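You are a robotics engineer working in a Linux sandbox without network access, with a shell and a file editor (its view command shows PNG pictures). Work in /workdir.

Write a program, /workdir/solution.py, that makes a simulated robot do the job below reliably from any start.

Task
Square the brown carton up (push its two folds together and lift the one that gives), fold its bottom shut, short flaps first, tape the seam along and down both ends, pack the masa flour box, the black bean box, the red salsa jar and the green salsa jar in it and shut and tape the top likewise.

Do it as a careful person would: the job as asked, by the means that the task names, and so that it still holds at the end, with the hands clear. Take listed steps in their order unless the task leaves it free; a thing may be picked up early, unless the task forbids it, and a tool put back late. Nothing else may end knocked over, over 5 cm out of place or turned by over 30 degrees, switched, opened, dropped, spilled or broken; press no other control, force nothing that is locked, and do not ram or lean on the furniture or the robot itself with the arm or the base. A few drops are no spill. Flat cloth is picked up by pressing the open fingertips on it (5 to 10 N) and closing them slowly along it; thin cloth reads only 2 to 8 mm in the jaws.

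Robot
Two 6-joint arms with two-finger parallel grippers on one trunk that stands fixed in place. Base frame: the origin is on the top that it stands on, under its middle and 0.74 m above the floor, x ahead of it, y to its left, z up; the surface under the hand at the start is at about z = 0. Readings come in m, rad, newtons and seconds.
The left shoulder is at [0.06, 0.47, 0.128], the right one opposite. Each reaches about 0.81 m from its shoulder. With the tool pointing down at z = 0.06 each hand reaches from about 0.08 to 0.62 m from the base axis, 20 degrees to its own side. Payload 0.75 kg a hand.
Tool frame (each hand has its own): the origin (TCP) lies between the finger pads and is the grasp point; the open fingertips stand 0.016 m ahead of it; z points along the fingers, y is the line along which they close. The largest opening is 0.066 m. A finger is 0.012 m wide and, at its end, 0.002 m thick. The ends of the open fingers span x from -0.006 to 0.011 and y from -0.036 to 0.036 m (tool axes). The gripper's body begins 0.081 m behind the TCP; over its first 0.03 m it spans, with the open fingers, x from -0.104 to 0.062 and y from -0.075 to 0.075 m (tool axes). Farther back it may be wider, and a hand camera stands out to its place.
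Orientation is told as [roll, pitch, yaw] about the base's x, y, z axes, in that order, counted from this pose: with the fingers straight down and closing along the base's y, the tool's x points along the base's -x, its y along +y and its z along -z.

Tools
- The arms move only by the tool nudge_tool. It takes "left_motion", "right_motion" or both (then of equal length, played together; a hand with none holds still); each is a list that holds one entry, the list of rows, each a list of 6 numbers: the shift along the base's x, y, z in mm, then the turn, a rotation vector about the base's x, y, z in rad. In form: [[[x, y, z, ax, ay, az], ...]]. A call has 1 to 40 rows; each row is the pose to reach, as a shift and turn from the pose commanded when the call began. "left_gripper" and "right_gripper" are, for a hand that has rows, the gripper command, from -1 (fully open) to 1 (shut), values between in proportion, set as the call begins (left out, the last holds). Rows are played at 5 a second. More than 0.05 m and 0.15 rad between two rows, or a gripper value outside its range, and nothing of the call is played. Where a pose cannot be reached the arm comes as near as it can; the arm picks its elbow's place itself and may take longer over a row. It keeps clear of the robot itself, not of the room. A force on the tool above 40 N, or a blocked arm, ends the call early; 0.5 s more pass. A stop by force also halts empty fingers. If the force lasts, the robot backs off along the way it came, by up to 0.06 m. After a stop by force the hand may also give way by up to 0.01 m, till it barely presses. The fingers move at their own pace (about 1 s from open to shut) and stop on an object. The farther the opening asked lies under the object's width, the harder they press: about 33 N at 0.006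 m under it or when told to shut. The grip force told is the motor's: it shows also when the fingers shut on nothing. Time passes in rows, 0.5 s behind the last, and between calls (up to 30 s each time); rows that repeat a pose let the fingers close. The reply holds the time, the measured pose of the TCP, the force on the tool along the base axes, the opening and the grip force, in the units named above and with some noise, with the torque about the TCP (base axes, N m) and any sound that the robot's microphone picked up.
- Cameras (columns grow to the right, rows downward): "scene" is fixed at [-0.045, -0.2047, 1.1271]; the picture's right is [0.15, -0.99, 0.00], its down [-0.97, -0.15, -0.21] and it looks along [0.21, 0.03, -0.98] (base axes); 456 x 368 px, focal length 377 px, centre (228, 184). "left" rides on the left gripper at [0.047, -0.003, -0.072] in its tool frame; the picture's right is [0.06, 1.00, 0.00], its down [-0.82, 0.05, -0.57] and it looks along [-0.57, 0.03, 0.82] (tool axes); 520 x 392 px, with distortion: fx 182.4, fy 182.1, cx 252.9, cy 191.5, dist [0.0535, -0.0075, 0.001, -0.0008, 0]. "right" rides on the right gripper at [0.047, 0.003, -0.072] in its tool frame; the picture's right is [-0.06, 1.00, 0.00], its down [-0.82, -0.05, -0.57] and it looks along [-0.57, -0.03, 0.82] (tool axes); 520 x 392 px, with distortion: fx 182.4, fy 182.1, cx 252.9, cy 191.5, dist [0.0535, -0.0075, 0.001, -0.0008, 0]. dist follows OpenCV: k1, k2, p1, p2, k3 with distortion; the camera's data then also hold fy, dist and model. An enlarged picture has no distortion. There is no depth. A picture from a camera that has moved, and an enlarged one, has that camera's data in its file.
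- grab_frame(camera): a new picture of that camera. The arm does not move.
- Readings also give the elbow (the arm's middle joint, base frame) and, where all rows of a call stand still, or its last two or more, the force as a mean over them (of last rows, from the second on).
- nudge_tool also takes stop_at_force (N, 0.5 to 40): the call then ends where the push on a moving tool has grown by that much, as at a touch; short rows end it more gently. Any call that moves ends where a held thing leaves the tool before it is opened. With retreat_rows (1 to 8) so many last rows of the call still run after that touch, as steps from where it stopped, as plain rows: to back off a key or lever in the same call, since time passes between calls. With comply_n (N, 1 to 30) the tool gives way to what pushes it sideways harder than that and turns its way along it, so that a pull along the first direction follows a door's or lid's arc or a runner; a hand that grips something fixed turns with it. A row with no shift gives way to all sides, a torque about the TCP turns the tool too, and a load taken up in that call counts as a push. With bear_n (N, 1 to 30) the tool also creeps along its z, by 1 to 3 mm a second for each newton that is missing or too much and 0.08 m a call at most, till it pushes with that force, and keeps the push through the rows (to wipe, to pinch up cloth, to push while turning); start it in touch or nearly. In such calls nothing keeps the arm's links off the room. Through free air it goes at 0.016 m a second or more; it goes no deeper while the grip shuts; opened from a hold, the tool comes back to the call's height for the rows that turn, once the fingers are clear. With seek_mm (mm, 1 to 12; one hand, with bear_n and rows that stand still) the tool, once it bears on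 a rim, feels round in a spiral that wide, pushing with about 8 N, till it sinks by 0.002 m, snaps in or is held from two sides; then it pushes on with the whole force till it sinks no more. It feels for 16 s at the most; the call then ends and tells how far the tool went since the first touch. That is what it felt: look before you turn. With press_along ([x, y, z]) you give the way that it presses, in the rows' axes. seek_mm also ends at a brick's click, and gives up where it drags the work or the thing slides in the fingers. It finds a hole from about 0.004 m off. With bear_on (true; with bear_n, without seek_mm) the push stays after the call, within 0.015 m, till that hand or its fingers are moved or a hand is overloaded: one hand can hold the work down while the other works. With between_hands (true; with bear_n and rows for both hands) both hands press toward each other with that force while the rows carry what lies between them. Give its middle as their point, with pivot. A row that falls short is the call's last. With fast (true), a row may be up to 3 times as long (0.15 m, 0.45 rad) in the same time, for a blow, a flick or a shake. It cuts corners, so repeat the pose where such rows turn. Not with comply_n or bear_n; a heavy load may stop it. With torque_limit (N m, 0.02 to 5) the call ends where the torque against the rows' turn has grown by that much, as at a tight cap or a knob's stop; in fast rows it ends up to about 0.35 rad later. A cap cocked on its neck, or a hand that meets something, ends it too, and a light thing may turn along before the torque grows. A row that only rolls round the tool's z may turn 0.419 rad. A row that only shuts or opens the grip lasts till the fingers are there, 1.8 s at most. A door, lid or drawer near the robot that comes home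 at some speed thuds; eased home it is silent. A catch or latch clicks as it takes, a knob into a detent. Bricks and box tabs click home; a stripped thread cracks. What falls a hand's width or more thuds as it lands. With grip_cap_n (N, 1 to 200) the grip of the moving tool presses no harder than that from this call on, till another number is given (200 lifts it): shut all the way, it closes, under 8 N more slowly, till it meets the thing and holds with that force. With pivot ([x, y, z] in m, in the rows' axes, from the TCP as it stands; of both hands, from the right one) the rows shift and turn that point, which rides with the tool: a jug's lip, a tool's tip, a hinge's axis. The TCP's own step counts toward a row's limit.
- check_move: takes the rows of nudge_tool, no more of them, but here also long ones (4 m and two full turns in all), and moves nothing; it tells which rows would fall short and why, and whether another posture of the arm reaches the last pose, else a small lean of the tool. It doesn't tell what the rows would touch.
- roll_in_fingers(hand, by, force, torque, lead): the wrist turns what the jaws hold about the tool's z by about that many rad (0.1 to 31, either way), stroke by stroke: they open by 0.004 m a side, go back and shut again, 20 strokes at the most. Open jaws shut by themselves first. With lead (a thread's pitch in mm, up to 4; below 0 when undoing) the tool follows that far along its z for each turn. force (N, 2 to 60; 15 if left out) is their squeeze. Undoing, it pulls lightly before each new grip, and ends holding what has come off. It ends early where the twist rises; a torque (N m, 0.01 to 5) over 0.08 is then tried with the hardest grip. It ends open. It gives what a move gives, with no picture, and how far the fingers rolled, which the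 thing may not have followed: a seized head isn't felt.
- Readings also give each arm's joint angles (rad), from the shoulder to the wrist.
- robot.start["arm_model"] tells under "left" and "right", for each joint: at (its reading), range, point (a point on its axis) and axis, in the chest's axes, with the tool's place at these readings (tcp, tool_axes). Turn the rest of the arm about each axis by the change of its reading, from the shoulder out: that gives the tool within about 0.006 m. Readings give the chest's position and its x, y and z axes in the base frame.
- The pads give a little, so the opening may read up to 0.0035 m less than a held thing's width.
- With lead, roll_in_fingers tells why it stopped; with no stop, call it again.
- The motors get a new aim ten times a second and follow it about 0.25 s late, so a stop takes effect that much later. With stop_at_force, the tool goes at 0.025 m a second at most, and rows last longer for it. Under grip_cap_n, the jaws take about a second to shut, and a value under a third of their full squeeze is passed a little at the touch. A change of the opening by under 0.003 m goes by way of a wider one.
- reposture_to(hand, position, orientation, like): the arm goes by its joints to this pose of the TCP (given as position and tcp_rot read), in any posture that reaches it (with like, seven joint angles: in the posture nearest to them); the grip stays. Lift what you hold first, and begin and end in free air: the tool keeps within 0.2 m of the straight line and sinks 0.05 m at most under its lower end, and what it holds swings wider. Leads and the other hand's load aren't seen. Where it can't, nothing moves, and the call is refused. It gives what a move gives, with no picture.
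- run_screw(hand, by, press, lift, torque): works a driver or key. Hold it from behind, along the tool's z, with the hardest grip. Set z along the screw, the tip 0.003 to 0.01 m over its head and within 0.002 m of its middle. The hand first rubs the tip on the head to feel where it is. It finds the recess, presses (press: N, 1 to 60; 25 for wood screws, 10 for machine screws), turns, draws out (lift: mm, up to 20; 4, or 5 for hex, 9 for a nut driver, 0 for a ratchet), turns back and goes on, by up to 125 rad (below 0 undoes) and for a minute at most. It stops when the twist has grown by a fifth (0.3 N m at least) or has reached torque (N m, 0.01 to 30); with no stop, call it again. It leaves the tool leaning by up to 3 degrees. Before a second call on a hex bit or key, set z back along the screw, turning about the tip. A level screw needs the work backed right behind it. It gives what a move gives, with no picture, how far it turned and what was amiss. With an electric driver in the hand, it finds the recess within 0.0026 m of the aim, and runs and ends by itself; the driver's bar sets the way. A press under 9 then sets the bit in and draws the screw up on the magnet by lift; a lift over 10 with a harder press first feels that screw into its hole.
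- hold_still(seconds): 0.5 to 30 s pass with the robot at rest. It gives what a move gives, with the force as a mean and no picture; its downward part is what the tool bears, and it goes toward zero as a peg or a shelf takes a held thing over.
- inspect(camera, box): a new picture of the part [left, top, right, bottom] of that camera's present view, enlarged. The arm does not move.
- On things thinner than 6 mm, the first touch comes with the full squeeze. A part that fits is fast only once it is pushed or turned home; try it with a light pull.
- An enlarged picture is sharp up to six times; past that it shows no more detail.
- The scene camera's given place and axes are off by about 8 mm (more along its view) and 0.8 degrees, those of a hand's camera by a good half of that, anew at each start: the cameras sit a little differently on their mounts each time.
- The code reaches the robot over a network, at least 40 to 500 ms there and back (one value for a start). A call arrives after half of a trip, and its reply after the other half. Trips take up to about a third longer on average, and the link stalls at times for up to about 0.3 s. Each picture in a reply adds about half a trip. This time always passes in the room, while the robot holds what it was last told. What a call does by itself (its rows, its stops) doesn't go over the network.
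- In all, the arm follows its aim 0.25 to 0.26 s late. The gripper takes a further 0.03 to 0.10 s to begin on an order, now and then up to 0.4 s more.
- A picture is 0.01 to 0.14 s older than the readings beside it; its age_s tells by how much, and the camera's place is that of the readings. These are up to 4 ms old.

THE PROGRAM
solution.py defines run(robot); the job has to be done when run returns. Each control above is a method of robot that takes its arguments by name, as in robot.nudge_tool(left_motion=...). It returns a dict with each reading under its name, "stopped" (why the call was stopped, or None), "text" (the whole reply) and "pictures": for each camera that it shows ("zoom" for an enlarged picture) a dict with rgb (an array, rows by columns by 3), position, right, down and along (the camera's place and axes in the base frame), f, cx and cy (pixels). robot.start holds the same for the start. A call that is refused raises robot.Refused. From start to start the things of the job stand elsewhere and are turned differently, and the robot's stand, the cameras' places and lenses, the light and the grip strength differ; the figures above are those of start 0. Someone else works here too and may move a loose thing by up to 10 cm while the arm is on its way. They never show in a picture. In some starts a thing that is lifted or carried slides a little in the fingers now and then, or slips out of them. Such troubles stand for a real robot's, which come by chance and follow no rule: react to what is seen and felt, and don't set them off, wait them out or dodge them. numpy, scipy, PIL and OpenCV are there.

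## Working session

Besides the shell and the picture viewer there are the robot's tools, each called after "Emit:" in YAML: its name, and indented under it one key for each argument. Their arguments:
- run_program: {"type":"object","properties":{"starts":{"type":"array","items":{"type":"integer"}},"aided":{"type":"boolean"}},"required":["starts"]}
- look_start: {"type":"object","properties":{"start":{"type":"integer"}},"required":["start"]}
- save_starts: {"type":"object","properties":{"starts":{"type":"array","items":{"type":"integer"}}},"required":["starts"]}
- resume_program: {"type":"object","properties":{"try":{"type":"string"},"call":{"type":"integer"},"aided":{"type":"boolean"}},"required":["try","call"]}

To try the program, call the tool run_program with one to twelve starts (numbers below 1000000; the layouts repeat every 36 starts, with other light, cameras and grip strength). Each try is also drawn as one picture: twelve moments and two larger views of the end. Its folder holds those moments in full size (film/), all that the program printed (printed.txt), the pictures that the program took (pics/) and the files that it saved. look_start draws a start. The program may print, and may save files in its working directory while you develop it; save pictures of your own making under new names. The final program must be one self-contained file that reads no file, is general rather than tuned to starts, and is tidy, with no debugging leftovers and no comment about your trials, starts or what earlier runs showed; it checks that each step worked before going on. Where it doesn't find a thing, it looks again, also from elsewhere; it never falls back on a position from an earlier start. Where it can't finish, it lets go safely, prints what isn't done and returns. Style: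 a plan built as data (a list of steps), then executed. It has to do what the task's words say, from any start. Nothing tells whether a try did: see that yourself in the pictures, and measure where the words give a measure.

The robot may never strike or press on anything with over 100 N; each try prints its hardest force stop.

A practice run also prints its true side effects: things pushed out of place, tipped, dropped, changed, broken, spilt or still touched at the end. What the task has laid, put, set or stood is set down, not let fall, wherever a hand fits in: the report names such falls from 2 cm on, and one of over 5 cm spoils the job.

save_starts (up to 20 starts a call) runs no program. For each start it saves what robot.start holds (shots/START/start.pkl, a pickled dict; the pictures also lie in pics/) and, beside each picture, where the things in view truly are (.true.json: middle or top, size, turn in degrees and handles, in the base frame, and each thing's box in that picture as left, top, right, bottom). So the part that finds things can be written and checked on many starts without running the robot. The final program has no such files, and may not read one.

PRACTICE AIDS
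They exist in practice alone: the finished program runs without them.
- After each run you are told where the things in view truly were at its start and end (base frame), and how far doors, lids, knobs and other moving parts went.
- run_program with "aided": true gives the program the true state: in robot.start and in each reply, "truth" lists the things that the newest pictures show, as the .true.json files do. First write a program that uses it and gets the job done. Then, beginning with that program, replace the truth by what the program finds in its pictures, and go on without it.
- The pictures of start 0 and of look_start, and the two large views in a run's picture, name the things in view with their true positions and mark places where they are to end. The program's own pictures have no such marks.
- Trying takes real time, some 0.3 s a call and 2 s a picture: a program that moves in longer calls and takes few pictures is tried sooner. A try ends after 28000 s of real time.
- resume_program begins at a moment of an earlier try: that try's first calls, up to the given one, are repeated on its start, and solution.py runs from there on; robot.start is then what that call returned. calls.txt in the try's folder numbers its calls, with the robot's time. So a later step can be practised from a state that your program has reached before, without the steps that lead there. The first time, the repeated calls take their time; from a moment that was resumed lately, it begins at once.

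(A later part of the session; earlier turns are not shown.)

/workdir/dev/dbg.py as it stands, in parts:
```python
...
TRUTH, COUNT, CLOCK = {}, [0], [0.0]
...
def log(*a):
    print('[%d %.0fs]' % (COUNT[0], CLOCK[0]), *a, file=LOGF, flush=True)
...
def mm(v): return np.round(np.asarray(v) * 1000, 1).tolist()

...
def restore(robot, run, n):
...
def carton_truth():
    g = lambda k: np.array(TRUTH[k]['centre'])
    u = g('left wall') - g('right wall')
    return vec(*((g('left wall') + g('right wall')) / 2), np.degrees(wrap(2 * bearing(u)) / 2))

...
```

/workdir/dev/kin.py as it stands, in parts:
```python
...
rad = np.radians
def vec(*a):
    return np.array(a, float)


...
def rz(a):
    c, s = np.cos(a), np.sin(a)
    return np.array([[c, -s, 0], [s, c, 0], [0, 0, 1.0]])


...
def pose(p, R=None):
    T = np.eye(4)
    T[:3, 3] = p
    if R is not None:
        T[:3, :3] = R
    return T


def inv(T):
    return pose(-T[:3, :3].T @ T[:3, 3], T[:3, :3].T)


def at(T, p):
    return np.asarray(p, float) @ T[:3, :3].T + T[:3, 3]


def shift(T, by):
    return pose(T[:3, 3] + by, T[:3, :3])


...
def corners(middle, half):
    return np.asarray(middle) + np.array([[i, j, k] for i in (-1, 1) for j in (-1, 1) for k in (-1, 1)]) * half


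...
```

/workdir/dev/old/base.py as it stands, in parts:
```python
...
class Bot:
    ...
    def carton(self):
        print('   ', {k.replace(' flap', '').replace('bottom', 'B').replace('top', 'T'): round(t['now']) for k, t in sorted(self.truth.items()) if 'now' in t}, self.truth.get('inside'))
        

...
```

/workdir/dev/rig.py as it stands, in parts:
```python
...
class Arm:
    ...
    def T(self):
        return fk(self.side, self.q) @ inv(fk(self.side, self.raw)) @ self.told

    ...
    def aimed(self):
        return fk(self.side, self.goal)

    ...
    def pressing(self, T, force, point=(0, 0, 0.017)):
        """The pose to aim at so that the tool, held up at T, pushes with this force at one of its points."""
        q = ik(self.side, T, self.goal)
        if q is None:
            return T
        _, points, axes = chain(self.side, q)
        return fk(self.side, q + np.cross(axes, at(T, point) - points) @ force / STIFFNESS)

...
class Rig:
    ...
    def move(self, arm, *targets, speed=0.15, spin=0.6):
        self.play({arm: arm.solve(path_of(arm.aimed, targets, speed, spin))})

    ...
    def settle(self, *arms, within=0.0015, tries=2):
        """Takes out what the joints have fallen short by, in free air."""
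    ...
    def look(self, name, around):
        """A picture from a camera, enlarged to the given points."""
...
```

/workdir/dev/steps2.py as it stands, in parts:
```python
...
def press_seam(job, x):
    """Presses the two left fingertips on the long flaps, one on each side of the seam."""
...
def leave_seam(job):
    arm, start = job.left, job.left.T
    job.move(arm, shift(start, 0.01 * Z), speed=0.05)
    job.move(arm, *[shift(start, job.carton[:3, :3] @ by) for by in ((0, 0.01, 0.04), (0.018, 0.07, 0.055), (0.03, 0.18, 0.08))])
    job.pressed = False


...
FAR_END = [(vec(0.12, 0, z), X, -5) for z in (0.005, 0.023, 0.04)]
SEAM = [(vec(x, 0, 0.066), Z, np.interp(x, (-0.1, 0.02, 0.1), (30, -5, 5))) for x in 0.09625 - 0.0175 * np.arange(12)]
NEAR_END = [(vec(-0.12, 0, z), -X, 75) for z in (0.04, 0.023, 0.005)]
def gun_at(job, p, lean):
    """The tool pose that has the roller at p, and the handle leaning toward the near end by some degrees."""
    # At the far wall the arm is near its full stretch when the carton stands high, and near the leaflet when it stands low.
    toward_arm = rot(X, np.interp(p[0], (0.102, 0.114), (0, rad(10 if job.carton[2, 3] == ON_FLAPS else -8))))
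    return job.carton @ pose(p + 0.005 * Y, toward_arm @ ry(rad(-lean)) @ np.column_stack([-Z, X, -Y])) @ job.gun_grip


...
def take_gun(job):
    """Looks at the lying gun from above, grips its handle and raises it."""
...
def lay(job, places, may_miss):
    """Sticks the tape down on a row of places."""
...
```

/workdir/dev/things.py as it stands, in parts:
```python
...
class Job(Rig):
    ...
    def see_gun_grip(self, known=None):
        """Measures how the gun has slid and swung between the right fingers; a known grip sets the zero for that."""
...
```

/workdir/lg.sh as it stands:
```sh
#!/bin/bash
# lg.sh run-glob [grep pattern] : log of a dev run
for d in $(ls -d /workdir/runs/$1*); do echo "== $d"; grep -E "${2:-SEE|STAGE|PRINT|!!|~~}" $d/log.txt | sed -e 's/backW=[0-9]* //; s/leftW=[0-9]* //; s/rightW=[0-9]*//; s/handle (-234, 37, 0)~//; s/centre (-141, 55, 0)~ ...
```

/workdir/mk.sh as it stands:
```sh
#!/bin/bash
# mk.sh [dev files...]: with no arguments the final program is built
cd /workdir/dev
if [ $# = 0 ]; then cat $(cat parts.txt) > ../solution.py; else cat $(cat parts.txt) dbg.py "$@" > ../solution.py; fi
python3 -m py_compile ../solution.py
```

```bash
cd /workdir && awk -F'[][ ]' '($2>=52 && $2<=68) || ($2>=232 && $2<=240)' runs/072_start12/log.txt | cut -c1-150; grep -n "grasp_force" -r runs/072_start12/calls.txt | head -2; ./lg.sh 072_start17 "" 190 | sed -n '/STAGE 5/,$p' | head -50
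```

```text
[52 87s]     carry/pick/move L [0.219, 0.136, 0.098] err [-0.8, 0.0, 1.0] F [1.2, -0.9, 2.6] gap 65.9
[53 88s]     carry/pick/move L [0.219, 0.135, 0.053] err [-0.6, -1.1, 0.7] F [0.8, -0.8, 4.0] gap 65.9
[54 90s]     carry/pick/grip L [0.219, 0.136, 0.052] err [-0.1, -0.5, -0.5] F [-0.8, 0.6, 3.6] gap 52.8
[55 91s]     clear_table/carry/move L [0.219, 0.135, 0.072] err [-0.6, -1.1, -0.1] F [0.0, -0.1, -7.1] gap 52.8
[56 96s]     clear_table/carry/travel L [0.4, 0.638, 0.072] err [-0.5, -1.2, -0.1] F [1.0, 0.5, 0.6] gap 52.8
[57 97s]     clear_table/carry/move L [0.402, 0.639, 0.057] err [1.8, 0.3, 4.7] F [-0.1, 0.0, 8.8] gap 52.8
[58 99s]     carry/release/grip L [0.401, 0.638, 0.052] err [0.2, -0.4, -0.3] F [1.4, -0.8, 2.4] gap 66.3
[59 100s]     clear_table/carry/move L [0.4, 0.639, 0.128] err [-0.4, 0.2, 1.4] F [0.4, -0.2, -3.2] gap 66.3
[60 100s] SEE see_good True [0.98] cpu 0.1 red s [0.402, 0.639, 1.466] err [-12.8, 1.6] 0.0
[61 105s]     carry/pick/travel L [0.323, 0.058, 0.131] err [-2.0, -0.0, 0.6] F [-5.0, 9.7, -1.2] gap 66.3
[62 105s] SEE see_good True [0.99] cpu 0.1 masa  [0.323, 0.059, 2.515] err [-5.7, 1.8] 1.1
[63 106s]     carry/pick/move L [0.323, 0.059, 0.1] err [-0.2, 0.1, 0.2] F [1.0, -1.0, 2.2] gap 66.3
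[64 107s]     carry/pick/move L [0.322, 0.059, 0.055] err [-1.2, 0.7, 0.1] F [2.2, -1.4, 3.1] gap 66.3
[65 109s]     carry/pick/grip L [0.322, 0.06, 0.055] err [-1.2, 0.7, -0.2] F [2.9, -6.2, 7.7] gap 44.5
[66 110s]     clear_table/carry/move L [0.322, 0.059, 0.076] err [-1.0, -0.2, 1.5] F [-0.7, 0.0, -6.4] gap 44.5
[67 115s]     clear_table/carry/travel L [0.443, 0.547, 0.092] err [10.5, 1.7, 17.3] F [-4.1, -1.4, 0.5] gap 0.0 !! ['stopped in row 15 (left hand): t
[67 115s] PRINT Could not clear the table: a move ended early (stopped in row 15 (left hand): the held thing left the tool; the commanded pose is now 
[68 116s]     back_off/lay_down/anchor R [0.217, -0.413, 0.257] err [-0.3, -0.0, 0.5] F [2.6, 0.7, 3.6] gap 66.2
[232 429s]     dev_run/take_gun/move R [0.275, -0.343, 0.066] err [-0.7, 0.2, -0.0] F [0.6, 1.4, 1.7] gap 50.3
[233 430s]     dev_run/take_gun/move R [0.276, -0.343, 0.025] err [-0.5, 0.2, -0.5] F [0.6, 2.9, 3.5] gap 50.3
[234 432s]     dev_run/take_gun/grip R [0.276, -0.343, 0.025] err [-0.5, 0.1, -1.4] F [-0.3, 1.5, 2.3] gap 21.8
[235 432s] SEE see_gun_grip None [0.95] cpu 0.2 grip [-175.1, 37.0, -5.4] alpha 90.0 twist 0.0 TRUE handle (-234, 37, 0)~[-229.9, 37.0, -1.0] centre (
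[236 435s]     dev_run/take_gun/move R [0.278, -0.385, 0.125] err [4.5, 73.0, -60.9] F [6.1, -0.5, 0.5] gap 0.3 !! ['stopped in row 9 (right hand): th
[236 435s] PRINT Could not tape the bottom: a move ended early (stopped in row 9 (right hand): the held thing left the tool; the commanded pose is now
[237 436s]     back_off/lay_down/anchor R [0.278, -0.385, 0.124] err [0.1, 0.4, 0.0] F [1.1, 1.6, -1.0] gap 0.3
[238 436s]     back_off/lay_down/anchor L [0.177, -0.013, 0.205] err [0.1, -0.1, 8.3] F [0.3, -0.3, 0.0] gap 66.0
[239 437s]     back_off/let_go/anchor R [0.278, -0.385, 0.125] err [-0.2, 0.2, 0.9] F [3.9, -1.0, -0.2] gap 0.3
[240 439s]     let_go/release/grip R [0.279, -0.385, 0.125] err [0.3, -0.3, 0.8] F [3.2, -1.1, -1.9] gap 65.5
[166 287s] STAGE 5 crease the short bottom flaps cpu 25
[173 301s] SEE see_carton None [0.97] cpu 2.1 [225.1,15.9] 80.1 flaps [2,1,3,0] TRUE [222.5,16.0,127.0,80.0] 
[184 332s] STAGE 6 shut the bottom cpu 27
[191 345s] SEE see_carton None [0.97] cpu 1.8 [230.3,10.2] 24.2 flaps [51,52,2,1] TRUE [228.5,11.0,127.0,23.8] leftB=49 rightB=48 
[198 368s] ~~ fold_long_flaps/move right {'arm': -12}
[199 372s] ~~ fold_long_flaps/move left {'arm': -12}
[212 399s] SEE see_carton None [0.97] cpu 1.7 [228.2,13.3] 25.1 flaps [86,87,54,47] TRUE [227.0,14.5,127.0,24.6] backB=50 frontB=45 leftB=87 rightB=87 
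[217 408s] SEE see_carton None [0.97] cpu 1.0 [227.8,14.7] 25.6 flaps [90,90,93,93] TRUE [227.0,14.5,126.0,24.6] backB=90 frontB=90 leftB=90 rightB=90 
[217 408s] STAGE 7 tape the bottom cpu 32
[220 414s] SEE see_gun True [0.76,0.8] cpu 0.1 [0.202,-0.521,-1.714] err at grip [-1.3,1.9,0.0] -0.2
[223 415s] SEE see_gun True [0.79,0.79] cpu 0.2 [0.203,-0.518,-1.718] err at grip [-4.0,2.8,0.0] -0.4
[229 422s] SEE see_gun_grip None [0.95] cpu 0.2 grip [-173.6,37.0,-4.7] alpha 90.0 twist 0.0 TRUE [-230.5,35.4,-0.9] [-137.2,53.7,-1.0]
[232 429s] SEE see_gun_grip None [0.96] cpu 0.2 grip [-174.6,37.0,-4.8] alpha 81.3 twist 0.2 TRUE [-230.5,33.6,-4.5] [-136.7,52.0,-4.1]
[235 435s] SEE see_gun_grip None [0.97] cpu 0.2 grip [-176.4,37.0,-4.7] alpha 81.6 twist -0.2 TRUE [-231.2,32.6,-3.8] [-138.2,51.1,-2.9]
[237 438s] SEE see_gun_grip None [0.97] cpu 0.2 grip [-177.9,37.0,-5.0] alpha 82.4 twist -0.2 TRUE [-230.9,32.4,-3.6] [-138.0,50.9,-4.3]
[239 441s] SEE see_gun_grip None [0.97] cpu 0.2 grip [-179.8,37.0,-5.2] alpha 83.3 twist -0.1 TRUE [-231.0,32.4,-4.2] [-138.0,50.7,-4.3]
[241 444s] SEE see_gun_grip None [0.97] cpu 0.2 grip [-181.7,37.0,-5.3] alpha 84.3 twist -0.1 TRUE [-231.3,31.5,-4.8] [-138.7,50.8,-4.1]
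[243 447s] SEE see_gun_grip None [0.97] cpu 0.1 grip [-182.6,37.0,-5.2] alpha 84.4 twist -0.2 TRUE [-231.4,31.6,-4.4] [-138.6,50.6,-3.5]
[245 450s] SEE see_gun_grip None [0.97] cpu 0.2 grip [-184.2,37.0,-5.5] alpha 85.2 twist -0.2 TRUE [-230.8,32.3,-3.7] [-137.9,51.2,-3.9]
[247 452s] SEE see_gun_grip None [0.97] cpu 0.1 grip [-185.1,37.0,-5.6] alpha 86.2 twist 0.1 TRUE [-230.7,31.5,-4.1] [-137.2,51.1,-3.5]
[249 455s] SEE see_gun_grip None [0.98] cpu 0.2 grip [-185.8,37.0,-6.0] alpha 87.1 twist -0.2 TRUE [-230.0,31.7,-4.8] [-136.2,51.3,-4.5]
[250 458s] lay/dab/move R [0.401,0.073,0.343] err [1.7,-0.4,-3.3] F [-12.3,-10.0,-4.7] gap 21.5 !! ['heard: rip']
[250 458s] PRINT Could not tape the bottom: the tape does not stick.
[252 462s] lay_down/put_gun_back/travel R [0.339,-0.086,0.334] err [-0.7,0.2,-1.5] F [9.5,6.2,-4.0] gap 22.0 !! ['heard: snap']
[253 462s] SEE see_gun_grip None [0.95] cpu 0.2 grip [-186.6,37.0,-8.4] alpha 88.7 twist 0.3 TRUE [-224.1,32.3,-4.5] [-130.4,51.2,-6.9]
[259 473s] SEE see_gun True [0.75,0.72] cpu 0.2 [0.199,-0.525,-1.74] err at grip [-4.5,3.1,0.0] -1.7
[273 494s] SEE see_carton None [0.97] cpu 2.0 [230.0,12.9] 25.8 flaps [89,92,57,77] TRUE [227.5,13.0,127.0,25.0] backB=52 frontB=52 leftB=87 rightB=87 
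[278 503s] SEE see_carton None [0.97] cpu 1.4 [228.2,14.2] 25.8 flaps [90,90,93,93] TRUE [227.0,14.0,126.0,24.9] backB=90 frontB=90 leftB=90 rightB=90 
[281 510s] SEE see_gun True [0.79,0.78] cpu 0.2 [0.2,-0.526,-1.728] err at grip [-3.9,2.8,0.0] -1.0
[286 516s] SEE see_gun_grip None [0.94] cpu 0.2 grip [-174.7,37.0,-5.0] alpha 90.0 twist 0.0 TRUE [-230.6,35.3,-1.1] [-137.3,53.8,-0.9]
[289 522s] SEE see_gun_grip None [0.96] cpu 0.2 grip [-176.5,37.0,-4.9] alpha 81.0 twist -0.1 TRUE [-232.5,33.2,-4.6] [-139.5,51.1,-3.7]
[293 529s] SEE see_gun_grip None [0.97] cpu 0.2 grip [-177.7,37.0,-5.0] alpha 81.2 twist -0.5 TRUE [-232.0,31.8,-4.4] [-139.1,50.5,-3.6]
[295 532s] SEE see_gun_grip None [0.97] cpu 0.2 grip [-179.7,37.0,-5.1] alpha 82.0 twist -0.6 TRUE [-232.5,32.1,-4.8] [-139.8,50.6,-4.2]
[297 535s] SEE see_gun_grip None [0.97] cpu 0.2 grip [-181.0,37.0,-5.5] alpha 82.9 twist -0.5 TRUE [-232.2,32.6,-4.9] [-138.4,50.7,-4.0]
[299 538s] SEE see_gun_grip None [0.97] cpu 0.1 grip [-182.4,37.0,-5.6] alpha 83.7 twist -0.5 TRUE [-232.3,31.9,-4.3] [-138.5,50.8,-4.3]
[301 541s] SEE see_gun_grip None [0.97] cpu 0.2 grip [-185.2,37.0,-5.8] alpha 83.8 twist -0.4 TRUE [-232.3,32.3,-4.4] [-139.3,50.3,-3.7]
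[303 544s] SEE see_gun_grip None [0.97] cpu 0.2 grip [-186.7,37.0,-7.8] alpha 85.9 twist -0.5 TRUE [-227.4,32.7,-4.0] [-134.6,50.9,-5.5]
[305 547s] SEE see_gun_grip None [0.97] cpu 0.2 grip [-187.0,37.0,-8.2] alpha 87.3 twist -0.6 TRUE [-225.7,33.2,-4.4] [-132.5,50.2,-6.5]
[307 550s] SEE see_gun_grip None [0.97] cpu 0.1 grip [-187.3,37.0,-8.6] alpha 88.4 twist -0.6 TRUE [-224.9,32.7,-4.8] [-131.6,50.0,-7.1]
[308 551s] PRINT Could not tape the bottom: the tape does not stick.
[311 555s] SEE see_gun_grip None [0.94] cpu 0.2 grip [-187.5,37.0,-8.9] alpha 88.4 twist -0.4 TRUE [-225.2,33.2,-4.7] [-131.4,51.0,-7.0]
[317 566s] SEE see_gun True [0.76,0.73] cpu 0.1 [0.198,-0.523,-1.746] err at grip [-5.2,2.7,0.0] -1.1
[331 588s] SEE see_carton None [0.96] cpu 1.3 [230.8,11.9] 25.8 flaps [93,93,60,79] TRUE [227.5,12.0,127.0,25.5] backB=52 frontB=52 leftB=87 rightB=87 
[336 597s] SEE see_carton None [0.97] cpu 1.2 [228.4,13.4] 26.3 flaps [90,90,93,93] TRUE [227.0,13.0,126.0,25.4] backB=90 frontB=90 leftB=90 rightB=90 
[339 604s] SEE see_gun True [0.79,0.78] cpu 0.1 [0.201,-0.524,-1.73] err at grip [-4.6,2.8,0.0] -0.1
[344 609s] SEE see_gun_grip None [0.94] cpu 0.2 grip [-176.4,37.0,-5.1] alpha 90.0 twist 0.0 TRUE [-230.6,35.7,-0.9] [-137.1,52.5,-1.0]
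[347 616s] SEE see_gun_grip None [0.97] cpu 0.2 grip [-178.7,37.0,-4.9] alpha 81.1 twist -0.6 TRUE [-232.7,33.8,-3.6] [-138.6,51.8,-3.7]
[351 623s] SEE see_gun_grip None [0.97] cpu 0.2 grip [-178.9,37.0,-5.3] alpha 81.6 twist -1.1 TRUE [-231.9,33.3,-4.4] [-138.7,50.5,-4.5]
[353 626s] SEE see_gun_grip None [0.96] cpu 0.2 grip [-181.5,37.0,-5.5] alpha 82.4 twist -1.1 TRUE [-232.3,32.2,-4.1] [-138.4,50.3,-3.6]
[355 629s] SEE see_gun_grip None [0.96] cpu 0.2 grip [-182.7,37.0,-5.8] alpha 83.3 twist -1.2 TRUE [-231.2,32.5,-4.1] [-138.3,50.1,-3.7]
```

```bash
cd /workdir && awk -F'[][ ]' '($2>=226 && $2<=250)' runs/072_start17/log.txt | grep -v SEE | cut -c1-130; awk -F'[][ ]' '($2>=228 && $2<=238)' runs/069_start0/log.txt | grep -v SEE | cut -c1-130; ls runs/072_start17/film; ./mont.py 072_start17 '/film/*.png' 3 426 6:12
```

```text
[226 418s]     dev_run/take_gun/settle R [0.264, -0.35, 0.066] err [-1.0, 0.0, 0.4] F [4.1, 4.2, -1.7] gap 49.8
[227 420s]     dev_run/take_gun/move R [0.264, -0.351, 0.026] err [-0.9, -0.5, -0.1] F [-0.4, 1.4, 2.2] gap 49.8
[228 422s]     dev_run/take_gun/grip R [0.264, -0.351, 0.025] err [-1.2, -1.2, -0.7] F [-0.1, 0.1, 4.9] gap 21.9
[230 425s]     dev_run/take_gun/move R [0.248, -0.463, 0.185] err [0.0, 0.7, -0.5] F [-2.9, 4.6, -5.9] gap 21.9
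[231 429s]     dev_run/take_gun/move R [0.339, -0.089, 0.325] err [-1.2, -1.0, -0.3] F [-7.0, -3.6, -5.7] gap 21.9
[233 433s]     tape/guide/move R [0.403, 0.075, 0.3] err [0.4, -0.9, -0.0] F [-7.3, -5.2, -5.0] gap 21.9
[234 435s]     lay/dab/move R [0.399, 0.074, 0.298] err [1.5, -0.1, -1.9] F [-13.6, -12.5, -7.1] gap 21.9
[236 438s]     lay/dab/move R [0.399, 0.073, 0.303] err [1.3, -0.3, -3.1] F [-13.8, -11.8, -7.7] gap 21.9
[238 441s]     lay/dab/move R [0.403, 0.067, 0.299] err [1.5, -0.3, -0.7] F [-14.3, -11.3, -7.0] gap 21.8
[240 444s]     lay/dab/move R [0.396, 0.08, 0.302] err [0.9, -0.3, -3.4] F [-14.1, -12.2, -6.1] gap 21.8
[242 447s]     lay/dab/move R [0.4, 0.074, 0.323] err [1.2, -0.1, -2.3] F [-14.4, -12.9, -6.4] gap 21.8
[244 450s]     lay/dab/move R [0.401, 0.073, 0.327] err [1.7, -0.1, -2.8] F [-14.0, -11.6, -7.4] gap 21.8
[246 452s]     lay/dab/move R [0.403, 0.067, 0.322] err [1.0, -0.1, -1.7] F [-14.2, -11.7, -8.2] gap 21.8
[248 455s]     lay/dab/move R [0.397, 0.08, 0.326] err [0.8, 0.0, -2.2] F [-14.6, -13.0, -7.9] gap 21.8
[250 458s]     lay/dab/move R [0.401, 0.073, 0.343] err [1.7, -0.4, -3.3] F [-12.3, -10.0, -4.7] gap 21.5 !! ['heard: rip']
[250 458s] PRINT Could not tape the bottom: the tape does not stick.
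[228 477s]     dev_run/take_gun/move R [0.306, -0.399, 0.026] err [-0.1, 0.7, 0.2] F [2.2, 0.3, 2.5] gap 50.1
[229 479s]     dev_run/take_gun/grip R [0.306, -0.399, 0.025] err [-0.7, 0.8, -0.9] F [2.8, 1.8, 4.3] gap 22.0
[231 483s]     dev_run/take_gun/move R [0.311, -0.514, 0.183] err [-1.4, -0.1, -2.1] F [-5.8, 4.7, -4.9] gap 22.0
[232 488s]     dev_run/take_gun/move R [0.345, -0.088, 0.322] err [-1.1, 0.2, -3.4] F [-8.6, -5.0, -6.2] gap 22.0
[234 492s]     tape/guide/move R [0.407, 0.078, 0.296] err [0.1, 1.3, -4.2] F [-16.7, -14.2, -6.3] gap 22.0
[235 493s]     dev_run/tape/settle R [0.406, 0.076, 0.302] err [-1.0, -0.5, 1.8] F [18.7, 15.4, -3.4] gap 22.0
[236 496s]     lay/dab/move R [0.403, 0.074, 0.299] err [-0.2, -0.2, -2.0] F [-14.9, -13.6, -6.4] gap 22.0 !! ['heard: rip']
[237 499s]     lay/dab/move R [0.404, 0.074, 0.317] err [1.4, -0.6, -1.9] F [-2.2, -2.5, -3.5] gap 22.1 !! ['heard: rip']
[238 502s]     lay/dab/move R [0.404, 0.073, 0.335] err [1.4, -0.9, -0.8] F [-16.8, -13.6, -8.3] gap 22.1 !! ['heard: rip']
00_0s.png
01_25s.png
02_49s.png
03_93s.png
04_128s.png
05_160s.png
06_205s.png
07_259s.png
08_330s.png
09_462s.png
10_573s.png
11_678s.png
/workdir/runs/072_start17 6
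```

View /workdir/tmp/m.png

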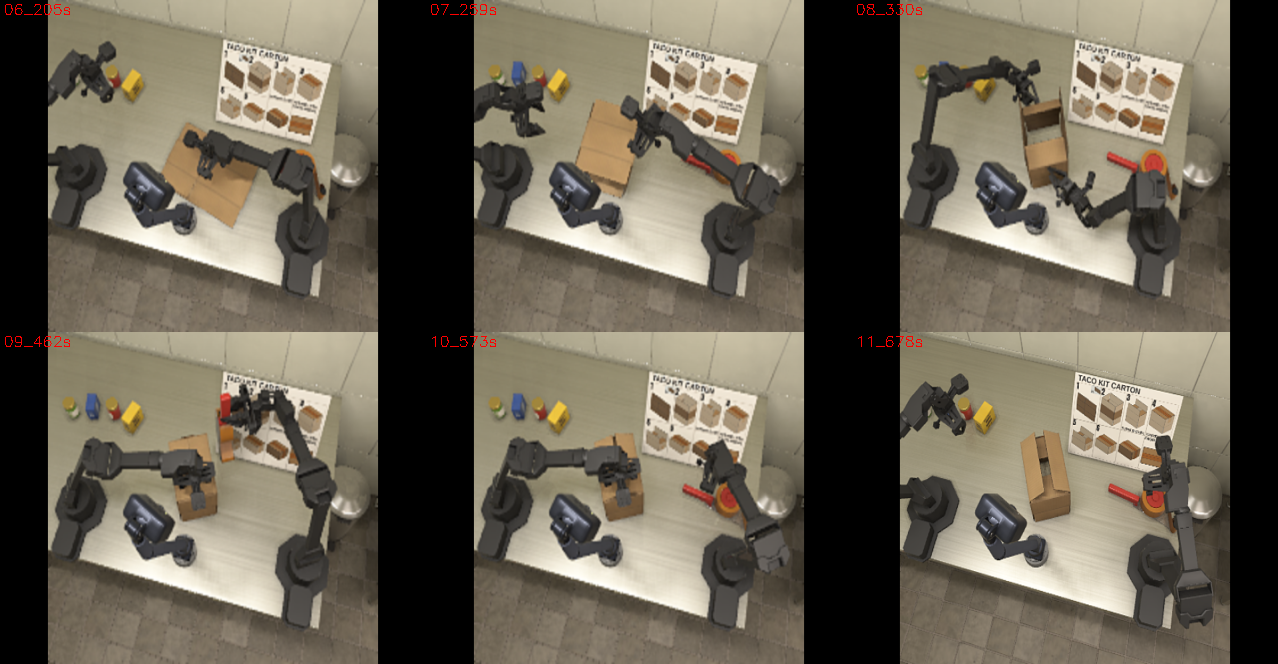

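```bash
cd /workdir; cat > dev/go.py <<'E'


def run(robot):
    job, _ = restore(robot, '072_start17', 217)
    take_gun(job)
    arm = job.right
    job.see_gun_grip()
    job.move(arm, *[gun_at(job, vec(x, y, z), lean) for x, y, z, lean in ((0.06, -0.13, 0.08, 0), (0.125, -0.04, 0.08, 8), (0.135, 0, 0.06, 3), (0.132, 0, 0.005, -5))], speed=0.1, spin=0.5)
    job.settle(arm, within=0.003, tries=1)
    for dx in (0.006, 0, -0.005, -0.01):
        p, normal, lean = FAR_END[0]
        on = arm.pressing(gun_at(job, p + dx * X, lean), -5 * job.carton[:3, :3] @ normal * (dx < 0), inv(job.gun_grip)[:3, 3])
        job.move(arm, on, on, speed=0.06)
        job.see_gun_grip()
        job.look('scene', corners(at(job.carton, p), 0.07))
        log('EXP', dx, 'roller in carton', mm((inv(job.carton) @ arm.T @ inv(job.gun_grip))[:3, 3]), np.round(carton_truth() * (1000, 1000, 1000, 1), 1), TRUTH['red tape gun'])
E
./mk.sh go.py
```

```text
(no output)
```

Emit:
resume_program:
  try: "072_start17"
  call: 217
  aided: true

```text
start 17: the program ran to its end; ended at 434 s after 24 calls; force stops 0; side effects: kit carton back bottom is still touched; kit carton front bottom is still touched; kit gun is still touched; picture: runs/073_start17/film.png
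truly, at the start (base frame, m): masa flour box middle [0.302, -0.113, 0.038], turned 38.0 degrees; brown carton inside top [0.002, -0.195, 0.079], turned -90.0 degrees; black bean box middle [0.257, 0.129, 0.033], turned 61.0 degrees; red salsa jar middle [0.136, -0.005, 0.036], turned 74.0 degrees; green salsa jar middle [0.171, 0.116, 0.036], turned -176.0 degrees; red tape gun middle [0.265, -0.393, 0.029], turned -86.0 degrees; carton leaflet middle [0.481, -0.25, 0.133], turned -90.0 degrees; brown carton back top flap middle [0.136, -0.345, 0.011], turned to 0.0 degrees (shut 90.0, open 0.0)
truly, at the end (base frame, m): brown carton middle [0.194, 0.084, 0.126], turned -155.0 degrees; masa flour box middle [0.42, 0.351, 0.038], turned 161.0 degrees; black bean box middle [0.429, 0.545, 0.033], turned -168.0 degrees; red salsa jar middle [0.439, 0.449, 0.036], turned 148.0 degrees; green salsa jar middle [0.402, 0.64, 0.036], turned -84.0 degrees; brown carton right bottom flap middle [0.164, -0.014, 0.173], turned to 90.0 degrees (shut 90.0, open 0.0); red tape gun middle [0.385, 0.085, 0.266], turned 122.0 degrees; brown carton back bottom flap middle [0.242, -0.021, 0.177], turned to 90.3 degrees (shut 90.0, open 0.0); brown carton front bottom flap middle [0.21, 0.05, 0.177], turned to 90.3 degrees (shut 90.0, open 0.0); brown carton right wall middle [0.129, -0.03, 0.126], turned to 89.9 degrees (shut 90.0, open 0.0); brown carton back wall middle [0.258, -0.055, 0.126], turned to 90.1 degrees (shut 90.0, open 0.0); brown carton left bottom flap middle [0.288, 0.043, 0.173], turned to 90.0 degrees (shut 90.0, open 0.0); brown carton right top flap middle [0.129, -0.03, 0.041], turned to -0.0 degrees (shut 90.0, open 0.0); brown carton left wall middle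 [0.323, 0.059, 0.127], turned to 89.9 degrees (shut 90.0, open 0.0); brown carton left top flap middle [0.323, 0.059, 0.042], turned to 0.0 degrees (shut 90.0, open 0.0); carton leaflet middle [0.481, -0.25, 0.133], turned -90.0 degrees
truly, parts that move: brown carton back top flap turns from 90 (shut) to 0 (open) degrees: 0 at the start, 0 to 4 on the way, 1.5 at the end; brown carton back wall turns from 90 (shut) to 0 (open) degrees: 178 at the start, 45 to 178 on the way, 90.1 at the end; brown carton front top flap turns from 90 (shut) to 0 (open) degrees: 0 at the start, -0.5 to 1.6 on the way, 0.3 at the end; brown carton left top flap turns from 90 (shut) to 0 (open) degrees: 0 at the start, 0 to 0 on the way, 0 at the end; brown carton back bottom flap turns from 90 (shut) to 0 (open) degrees: 0 at the start, -0.6 to 91.1 on the way, 90.3 at the end; brown carton left wall turns from 90 (shut) to 0 (open) degrees: 2 at the start, 2 to 135 on the way, 89.9 at the end; brown carton front bottom flap turns from 90 (shut) to 0 (open) degrees: 0 at the start, -2.4 to 90.3 on the way, 90.3 at the end; brown carton left bottom flap turns from 90 (shut) to 0 (open) degrees: 0 at the start, 0 to 107.6 on the way, 90 at the end
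```

```bash
cd /workdir && ./lg.sh 073 "EXP|SEE|move" 420 | tail -14;  ./mont.py 073 zoom 4 320 -8:
```

```text
[227 423s] SEE see_gun_grip None [0.97] cpu 0.1 grip [-175.1,37.0,-4.1] alpha 81.9 twist 0.0 TRUE [-232.8,33.3,-1.7] [-138.9,51.8,-2.5]
[228 427s] _run_module_as_main/_run_code/move R [0.403,0.077,0.296] err [0.2,1.0,-4.5] F [-14.9,-12.6,-6.1] gap 21.9
[230 429s] _run_module_as_main/_run_code/move R [0.399,0.072,0.3] err [1.5,-0.8,-0.2] F [17.8,15.1,-3.2] gap 21.9
[231 429s] SEE see_gun_grip None [0.97] cpu 0.2 grip [-175.7,37.0,-4.0] alpha 82.0 twist -0.1 TRUE [-233.4,32.5,-2.2] [-140.0,50.7,-3.6]
[232 429s] EXP 0.006 roller in carton [127.7,3.2,4.0] [226. 14.5 126. 24.6] {'name': 'red tape gun','centre': [0.406,0.082,0.264],'size': [0.307,0.125,0.058],'yaw': 139.0,'tilt': 100,'foot_top_z': [0.104,0.424],'handles': [[0.404,0.062,0.357]],'n': 232}
[233 430s] _run_module_as_main/_run_code/move R [0.393,0.069,0.301] err [1.1,-0.8,-0.0] F [15.9,13.5,-2.9] gap 21.9
[234 430s] SEE see_gun_grip None [0.97] cpu 0.2 grip [-175.1,37.0,-4.2] alpha 81.9 twist -0.2 TRUE [-232.2,32.2,-2.4] [-138.8,50.3,-3.5]
[235 430s] EXP 0 roller in carton [121.6,3.2,5.2] [226. 14.5 126. 24.6] {'name': 'red tape gun','centre': [0.4,0.079,0.264],'size': [0.307,0.125,0.058],'yaw': 139.0,'tilt': 100,'foot_top_z': [0.104,0.425],'handles': [[0.398,0.059,0.357]],'n': 235}
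[236 432s] _run_module_as_main/_run_code/move R [0.382,0.07,0.302] err [10.9,-6.0,1.9] F [17.1,13.3,-3.4] gap 22.5
[237 432s] SEE see_gun_grip None [0.96] cpu 0.1 grip [-175.8,37.0,-4.2] alpha 82.7 twist -2.8 TRUE [-233.2,32.6,-2.5] [-139.4,51.1,-3.5]
[238 432s] EXP -0.005 roller in carton [118.6,6.4,3.0] [226. 14.5 126.5 24.6] {'name': 'red tape gun','centre': [0.391,0.08,0.265],'size': [0.307,0.125,0.058],'yaw': 127.0,'tilt': 100,'foot_top_z': [0.107,0.423],'handles': [[0.385,0.059,0.358]],'n': 238}
[239 434s] _run_module_as_main/_run_code/move R [0.375,0.076,0.303] err [12.5,-5.8,1.2] F [6.2,2.6,-9.0] gap 23.1
[240 434s] SEE see_gun_grip None [0.97] cpu 0.2 grip [-175.1,37.0,-4.7] alpha 83.0 twist -6.5 TRUE [-231.7,32.7,-3.3] [-138.4,50.5,-3.8]
[241 434s] EXP -0.01 roller in carton [119.6,6.2,2.8] [226. 14.5 126.5 24.6] {'name': 'red tape gun','centre': [0.385,0.085,0.266],'size': [0.307,0.125,0.058],'yaw': 122.0,'tilt': 97,'foot_top_z': [0.11,0.423],'handles': [[0.375,0.068,0.359]],'n': 241}
/workdir/runs/073_start17 8
```

View /workdir/tmp/m.png

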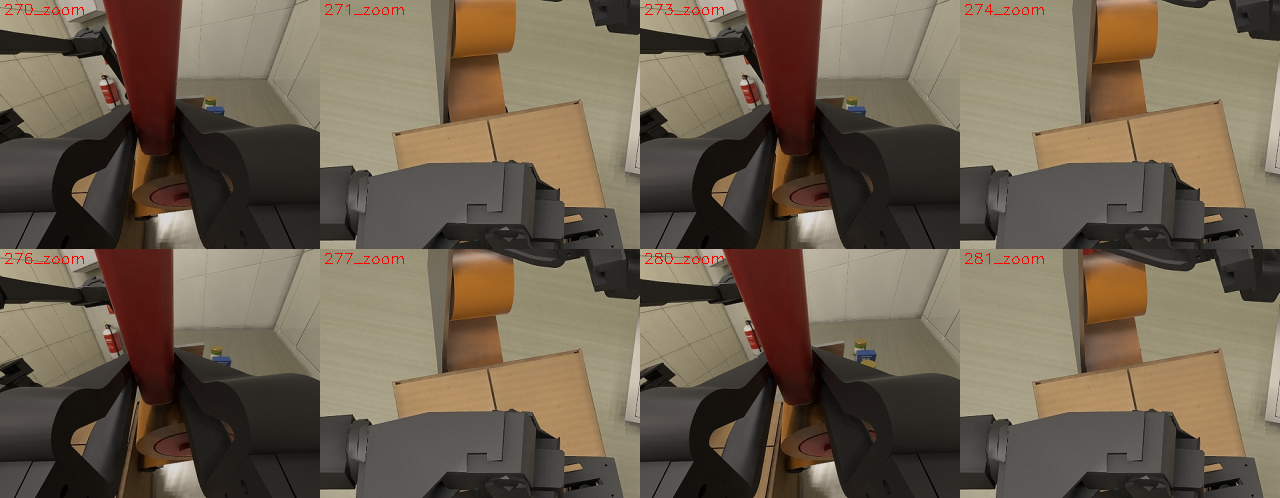

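```bash
cd /workdir && cat > dev/go.py <<'E'


def run(robot):
    job, _ = restore(robot, '072_start17', 217)
    take_gun(job)
    arm = job.right
    job.see_gun_grip()
    job.move(arm, *[gun_at(job, vec(x, y, z), lean) for x, y, z, lean in ((0.06, -0.13, 0.08, 0), (0.125, -0.04, 0.08, 8), (0.135, 0, 0.06, 3), (0.132, 0, 0.005, -5))], speed=0.1, spin=0.5)
    job.settle(arm, within=0.003, tries=1)
    variants = [(-5, 0, 0), (-5, 5, 0), (-5, -5, 0), (-10, 0, 0), (-5, 0, -0.012), (-10, 5, -0.006), (-10, -5, -0.006)]
    for (p, normal, _), vs in zip(FAR_END, (variants, variants[:1] + variants[:0:-1], variants)):
        for lean, yaw, y in vs:
            job.see_gun_grip()
            c = at(job.carton, p)
            def G(dx): return shift(pose(0, rz(rad(yaw))) @ shift(gun_at(job, p + dx * X + y * Y, lean), -c), c)
            try:
                on = arm.pressing(G(-0.005), -5 * job.carton[:3, :3] @ normal, inv(job.gun_grip)[:3, 3])
                job.move(arm, G(0.007), on, on, speed=0.06); h = job.heard
                job.see_gun_grip()
                r = inv(job.carton) @ arm.T @ inv(job.gun_grip)
                log('EXP', p[2], (lean, yaw, y), 'rip' in h, 'roller', mm(r[:3, 3]), 'lean %.1f yaw %.1f' % (np.degrees(np.arcsin(r[0, 0])), np.degrees(np.arcsin(-r[0, 2]))), 'gap %.1f' % (arm.gap * 1000))
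                job.move(arm, G(0.007), speed=0.06)
                if 'rip' in h + job.heard: break
            except Trouble as e:
                log('EXP', (lean, yaw, y), e)
E
./mk.sh go.py
```

```text
(no output)
```

Emit:
resume_program:
  try: "072_start17"
  call: 217
  aided: true

```text
start 17: the program ran to its end; ended at 482 s after 76 calls; force stops 1, the hardest at 40 N; side effects: kit carton back bottom is still touched; kit carton front bottom is still touched; kit gun is still touched; picture: runs/074_start17/film.png
truly, at the start (base frame, m): masa flour box middle [0.302, -0.113, 0.038], turned 38.0 degrees; brown carton inside top [0.002, -0.195, 0.079], turned -90.0 degrees; black bean box middle [0.257, 0.129, 0.033], turned 61.0 degrees; red salsa jar middle [0.136, -0.005, 0.036], turned 74.0 degrees; green salsa jar middle [0.171, 0.116, 0.036], turned -176.0 degrees; red tape gun middle [0.265, -0.393, 0.029], turned -86.0 degrees; carton leaflet middle [0.481, -0.25, 0.133], turned -90.0 degrees; brown carton back top flap middle [0.136, -0.345, 0.011], turned to 0.0 degrees (shut 90.0, open 0.0)
truly, at the end (base frame, m): brown carton middle [0.194, 0.084, 0.126], turned -155.0 degrees; masa flour box middle [0.42, 0.351, 0.038], turned 161.0 degrees; brown carton inside top [0.226, 0.014, 0.171], turned -155.0 degrees; black bean box middle [0.429, 0.545, 0.033], turned -168.0 degrees; red salsa jar middle [0.439, 0.449, 0.036], turned 148.0 degrees; green salsa jar middle [0.402, 0.64, 0.036], turned -84.0 degrees; brown carton right bottom flap middle [0.164, -0.015, 0.174], turned to 89.3 degrees (shut 90.0, open 0.0); brown carton back bottom flap middle [0.242, -0.021, 0.182], turned to 82.9 degrees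 (shut 90.0, open 0.0); brown carton front bottom flap middle [0.21, 0.05, 0.181], turned to 84.3 degrees (shut 90.0, open 0.0); red tape gun middle [0.421, 0.075, 0.311], turned 146.0 degrees; brown carton right wall middle [0.129, -0.031, 0.126], turned to 89.8 degrees (shut 90.0, open 0.0); brown carton back wall middle [0.258, -0.056, 0.126], turned to 90.2 degrees (shut 90.0, open 0.0); brown carton left bottom flap middle [0.288, 0.043, 0.174], turned to 89.3 degrees (shut 90.0, open 0.0); brown carton right top flap middle [0.129, -0.03, 0.042], turned to -0.0 degrees (shut 90.0, open 0.0); brown carton left wall middle [0.323, 0.059, 0.127], turned to 89.8 degrees (shut 90.0, open 0.0); brown carton left top flap middle [0.323, 0.059, 0.042], turned to 0.0 degrees (shut 90.0, open 0.0)
truly, parts that move: brown carton back top flap turns from 90 (shut) to 0 (open) degrees: 0 at the start, 0 to 1.6 on the way, 1.6 at the end; brown carton right bottom flap turns from 90 (shut) to 0 (open) degrees: 90 at the start, 89.3 to 90 on the way, 89.3 at the end; brown carton back bottom flap turns from 90 (shut) to 0 (open) degrees: 90.3 at the start, 82.9 to 90.3 on the way, 82.9 at the end; brown carton front bottom flap turns from 90 (shut) to 0 (open) degrees: 90.3 at the start, 84.3 to 90.3 on the way, 84.3 at the end; brown carton right wall turns from 90 (shut) to 0 (open) degrees: 89.9 at the start, 89.8 to 89.9 on the way, 89.8 at the end; brown carton back wall turns from 90 (shut) to 0 (open) degrees: 90.1 at the start, 90.1 to 90.2 on the way, 90.2 at the end; brown carton left bottom flap turns from 90 (shut) to 0 (open) degrees: 90 at the start, 89.3 to 90 on the way, 89.3 at the end; brown carton right top flap turns from 90 (shut) to 0 (open) degrees: -0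 at the start, -0 to -0 on the way, -0 at the end
```

```bash
cd /workdir && ./lg.sh 074 "EXP|!!" 200
```

```text
== /workdir/runs/074_start17
[232 430s] EXP 0.005 (-5,0,0) False roller [119.4,6.7,3.6] lean -1.9 yaw -0.4 gap 22.2
[236 433s] EXP 0.005 (-5,5,0) False roller [119.9,5.3,2.4] lean -2.6 yaw -5.6 gap 22.9
[240 437s] EXP 0.005 (-5,-5,0) False roller [117.8,7.5,4.3] lean -1.7 yaw 4.1 gap 22.6
[244 441s] EXP 0.005 (-10,0,0) False roller [119.6,5.2,4.0] lean -7.4 yaw -0.6 gap 22.5
[248 444s] EXP 0.005 (-5,0,-0.012) False roller [118.2,-5.7,2.9] lean -2.8 yaw -0.3 gap 22.6
[250 446s] EXP (-10,5,-0.006) the right arm cannot reach [0.413 0.083 0.301]
[253 448s] EXP 0.005 (-10,-5,-0.006) False roller [119.0,2.7,1.7] lean -6.2 yaw 4.1 gap 22.4
[257 452s] EXP 0.023 (-5,0,0) False roller [119.3,6.5,21.9] lean -2.7 yaw -0.7 gap 22.1
[261 456s] EXP 0.023 (-10,-5,-0.006) False roller [118.9,1.9,21.5] lean -6.3 yaw 4.2 gap 22.5
[263 457s] EXP (-10,5,-0.006) the right arm cannot reach [0.414 0.083 0.323]
[266 459s] EXP 0.023 (-5,0,-0.012) False roller [118.8,-6.1,22.8] lean -2.7 yaw -0.7 gap 22.4
[270 463s] EXP 0.023 (-10,0,0) False roller [119.6,6.9,20.2] lean -7.2 yaw -0.8 gap 22.6
[273 466s] _run_module_as_main/_run_code/move R [0.413,0.08,0.287] err [40.9,7.5,-41.3] F [-7.1,-5.8,-5.2] gap 21.8 !! ['stopped in row 3 (right hand): the force on the tool passed its limit at 40 N (
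[273 466s] EXP (-5,-5,0) a move ended early (stopped in row 3 (right hand): the force on the tool passed its limit at 40 N (the readings are from after the stop); the commanded pose is now the measure
[274 466s] EXP (-5,5,0) the right arm cannot reach [0.398 0.08 0.329]
[277 469s] EXP 0.04 (-5,0,0) False roller [111.8,14.5,63.3] lean -3.7 yaw -1.7 gap 21.8
[279 471s] EXP (-5,5,0) the right arm cannot reach [0.398 0.08 0.346]
[282 473s] EXP 0.04 (-5,-5,0) False roller [112.5,14.6,62.7] lean -2.5 yaw 3.4 gap 21.8
[284 474s] EXP (-10,0,0) the right arm cannot reach [0.413 0.082 0.342]
[287 477s] EXP 0.04 (-5,0,-0.012) False roller [111.5,2.6,62.6] lean -3.8 yaw -1.9 gap 21.8
[289 478s] EXP (-10,5,-0.006) the right arm cannot reach [0.409 0.073 0.344]
[292 481s] EXP 0.04 (-10,-5,-0.006) False roller [112.5,7.8,63.2] lean -7.3 yaw 3.6 gap 21.8
```

```bash
cd /workdir && cat > dev/go.py <<'E'


def run(robot):
    job, _ = restore(robot, '072_start17', 217)
    take_gun(job)
    arm = job.right
    log('EXP squeeze', arm.squeeze)
    def guide(*stops, speed=0.06):
        job.see_gun_grip()
        job.move(arm, *[gun_at(job, vec(x, y, z), lean) for x, y, z, lean in stops], speed=speed, spin=0.5)
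    guide((0.06, -0.13, 0.08, 0), (0.125, -0.04, 0.08, 8), (0.135, 0, 0.06, 3), (0.132, 0, 0.005, -5), speed=0.1)
    job.settle(arm, within=0.003, tries=1)
    variants = [(-10, 0.005, 0.06), (-10, 0.005, 0.25), (-10, 0.012, 0.25), (-10, 0.02, 0.06)]
    for (p, normal, _), vs in zip(FAR_END, (variants, variants[:1] + variants[:0:-1], variants)):
        for lean, deep, speed in vs:
            job.see_gun_grip()
            try:
                on = arm.pressing(gun_at(job, p - deep * X - 0.004 * Y, lean), -5 * job.carton[:3, :3] @ normal, inv(job.gun_grip)[:3, 3])
                off = gun_at(job, p + 0.007 * X - 0.004 * Y, lean + 4)
                job.move(arm, off, speed=0.06)
                job.move(arm, on, on, speed=speed, spin=0.7); h = job.heard
                job.see_gun_grip()
                r = inv(job.carton) @ arm.T @ inv(job.gun_grip)
                log('EXP', p[2], (lean, deep, speed), 'rip' in h, 'roller', mm(r[:3, 3]), 'lean %.1f' % np.degrees(np.arcsin(r[0, 0])), 'gap %.1f' % (arm.gap * 1000), arm.squeeze, mm(arm.T[:3, 3] - arm.aimed[:3, 3]))
                job.move(arm, off, speed=0.06)
                if 'rip' in h + job.heard: break
            except Trouble as e:
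                log('EXP', (lean, deep), e)
    guide((0.127, 0, 0.058, 0), (0.12, 0, 0.077, 5), (0.098, 0, 0.076, 5))
    lay(job, SEAM[:5], 1)
    leave_seam(job)
    job.see_gun_grip()
    lay(job, SEAM[5:], 1)
    press_seam(job, 0.05)
    guide((-0.1, 0, 0.075, 35), (-0.127, 0, 0.073, 55), (-0.128, 0, 0.045, 75))
    lay(job, NEAR_END, 3)
E
./mk.sh go.py
```

```text
(no output)
```

Emit:
resume_program:
  try: "072_start17"
  call: 217
  aided: true

```text
start 17: the program crashed; ended at 536 s after 105 calls; force stops 0; side effects: kit carton back bottom is still touched; kit carton front bottom is still touched; kit gun is still touched; picture: runs/075_start17/film.png
truly, at the start (base frame, m): masa flour box middle [0.302, -0.113, 0.038], turned 38.0 degrees; brown carton inside top [0.002, -0.195, 0.079], turned -90.0 degrees; black bean box middle [0.257, 0.129, 0.033], turned 61.0 degrees; red salsa jar middle [0.136, -0.005, 0.036], turned 74.0 degrees; green salsa jar middle [0.171, 0.116, 0.036], turned -176.0 degrees; red tape gun middle [0.265, -0.393, 0.029], turned -86.0 degrees; carton leaflet middle [0.481, -0.25, 0.133], turned -90.0 degrees; brown carton back top flap middle [0.136, -0.345, 0.011], turned to 0.0 degrees (shut 90.0, open 0.0)
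truly, at the end (base frame, m): brown carton middle [0.201, 0.085, 0.126], turned -155.0 degrees; masa flour box middle [0.42, 0.351, 0.038], turned 161.0 degrees; brown carton inside top [0.234, 0.016, 0.171], turned -155.0 degrees; black bean box middle [0.429, 0.545, 0.033], turned -168.0 degrees; red salsa jar middle [0.439, 0.449, 0.036], turned 148.0 degrees; green salsa jar middle [0.402, 0.64, 0.036], turned -84.0 degrees; brown carton front bottom flap middle [0.217, 0.05, 0.177], turned to 90.2 degrees (shut 90.0, open 0.0); brown carton back bottom flap middle [0.25, -0.02, 0.177], turned to 90.3 degrees (shut 90.0, open 0.0); red tape gun middle [0.003, -0.087, 0.214], turned 26.0 degrees; brown carton back wall middle [0.266, -0.054, 0.126], turned to 90.2 degrees (shut 90.0, open 0.0); brown carton right bottom flap middle [0.171, -0.014, 0.173], turned to 90.0 degrees (shut 90.0, open 0.0); brown carton right wall middle [0.137, -0.03, 0.126], turned to 89.8 degrees (shut 90.0, open 0.0); brown carton front top flap middle [0.201, 0.086, 0.038], turned to -0.9 degrees (shut 90.0, open 0.0); brown carton right top flap middle [0.137, -0.03, 0.042], turned to -0.0 degrees (shut 90.0, open 0.0); carton leaflet middle [0.481, -0.25, 0.133], turned -90.0 degrees
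truly, parts that move: brown carton back top flap turns from 90 (shut) to 0 (open) degrees: 0 at the start, 0 to 2.7 on the way, 2.4 at the end; brown carton right bottom flap turns from 90 (shut) to 0 (open) degrees: 90 at the start, 90 to 90 on the way, 90 at the end; brown carton back bottom flap turns from 90 (shut) to 0 (open) degrees: 90.3 at the start, 90.3 to 90.3 on the way, 90.3 at the end; brown carton front bottom flap turns from 90 (shut) to 0 (open) degrees: 90.3 at the start, 90.2 to 90.3 on the way, 90.2 at the end; brown carton right wall turns from 90 (shut) to 0 (open) degrees: 89.9 at the start, 89.8 to 89.9 on the way, 89.8 at the end; brown carton back wall turns from 90 (shut) to 0 (open) degrees: 90.1 at the start, 90.1 to 90.2 on the way, 90.2 at the end; brown carton left bottom flap turns from 90 (shut) to 0 (open) degrees: 90 at the start, 90 to 90 on the way, 90 at the end; brown carton right top flap turns from 90 (shut) to 0 (open) degrees: -0 at the start, -0 to -0 on the way, -0 at the end
Traceback (most recent call last):
  File "solution.py", line 2064, in run
    lay(job, NEAR_END, 3)
    ~~~^^^^^^^^^^^^^^^^^^
  File "solution.py", line 1711, in lay
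    elif dab(job, p, normal, lean):
         ~~~^^^^^^^^^^^^^^^^^^^^^^
  File "solution.py", line 1699, in dab
    check_gun(job)
    ~~~~~~~~~^^^^^
  File "solution.py", line 1687, in check_gun
    raise Trouble('the tape gun is not between the fingers')
<run_path>.Trouble: the tape gun is not between the fingers
```

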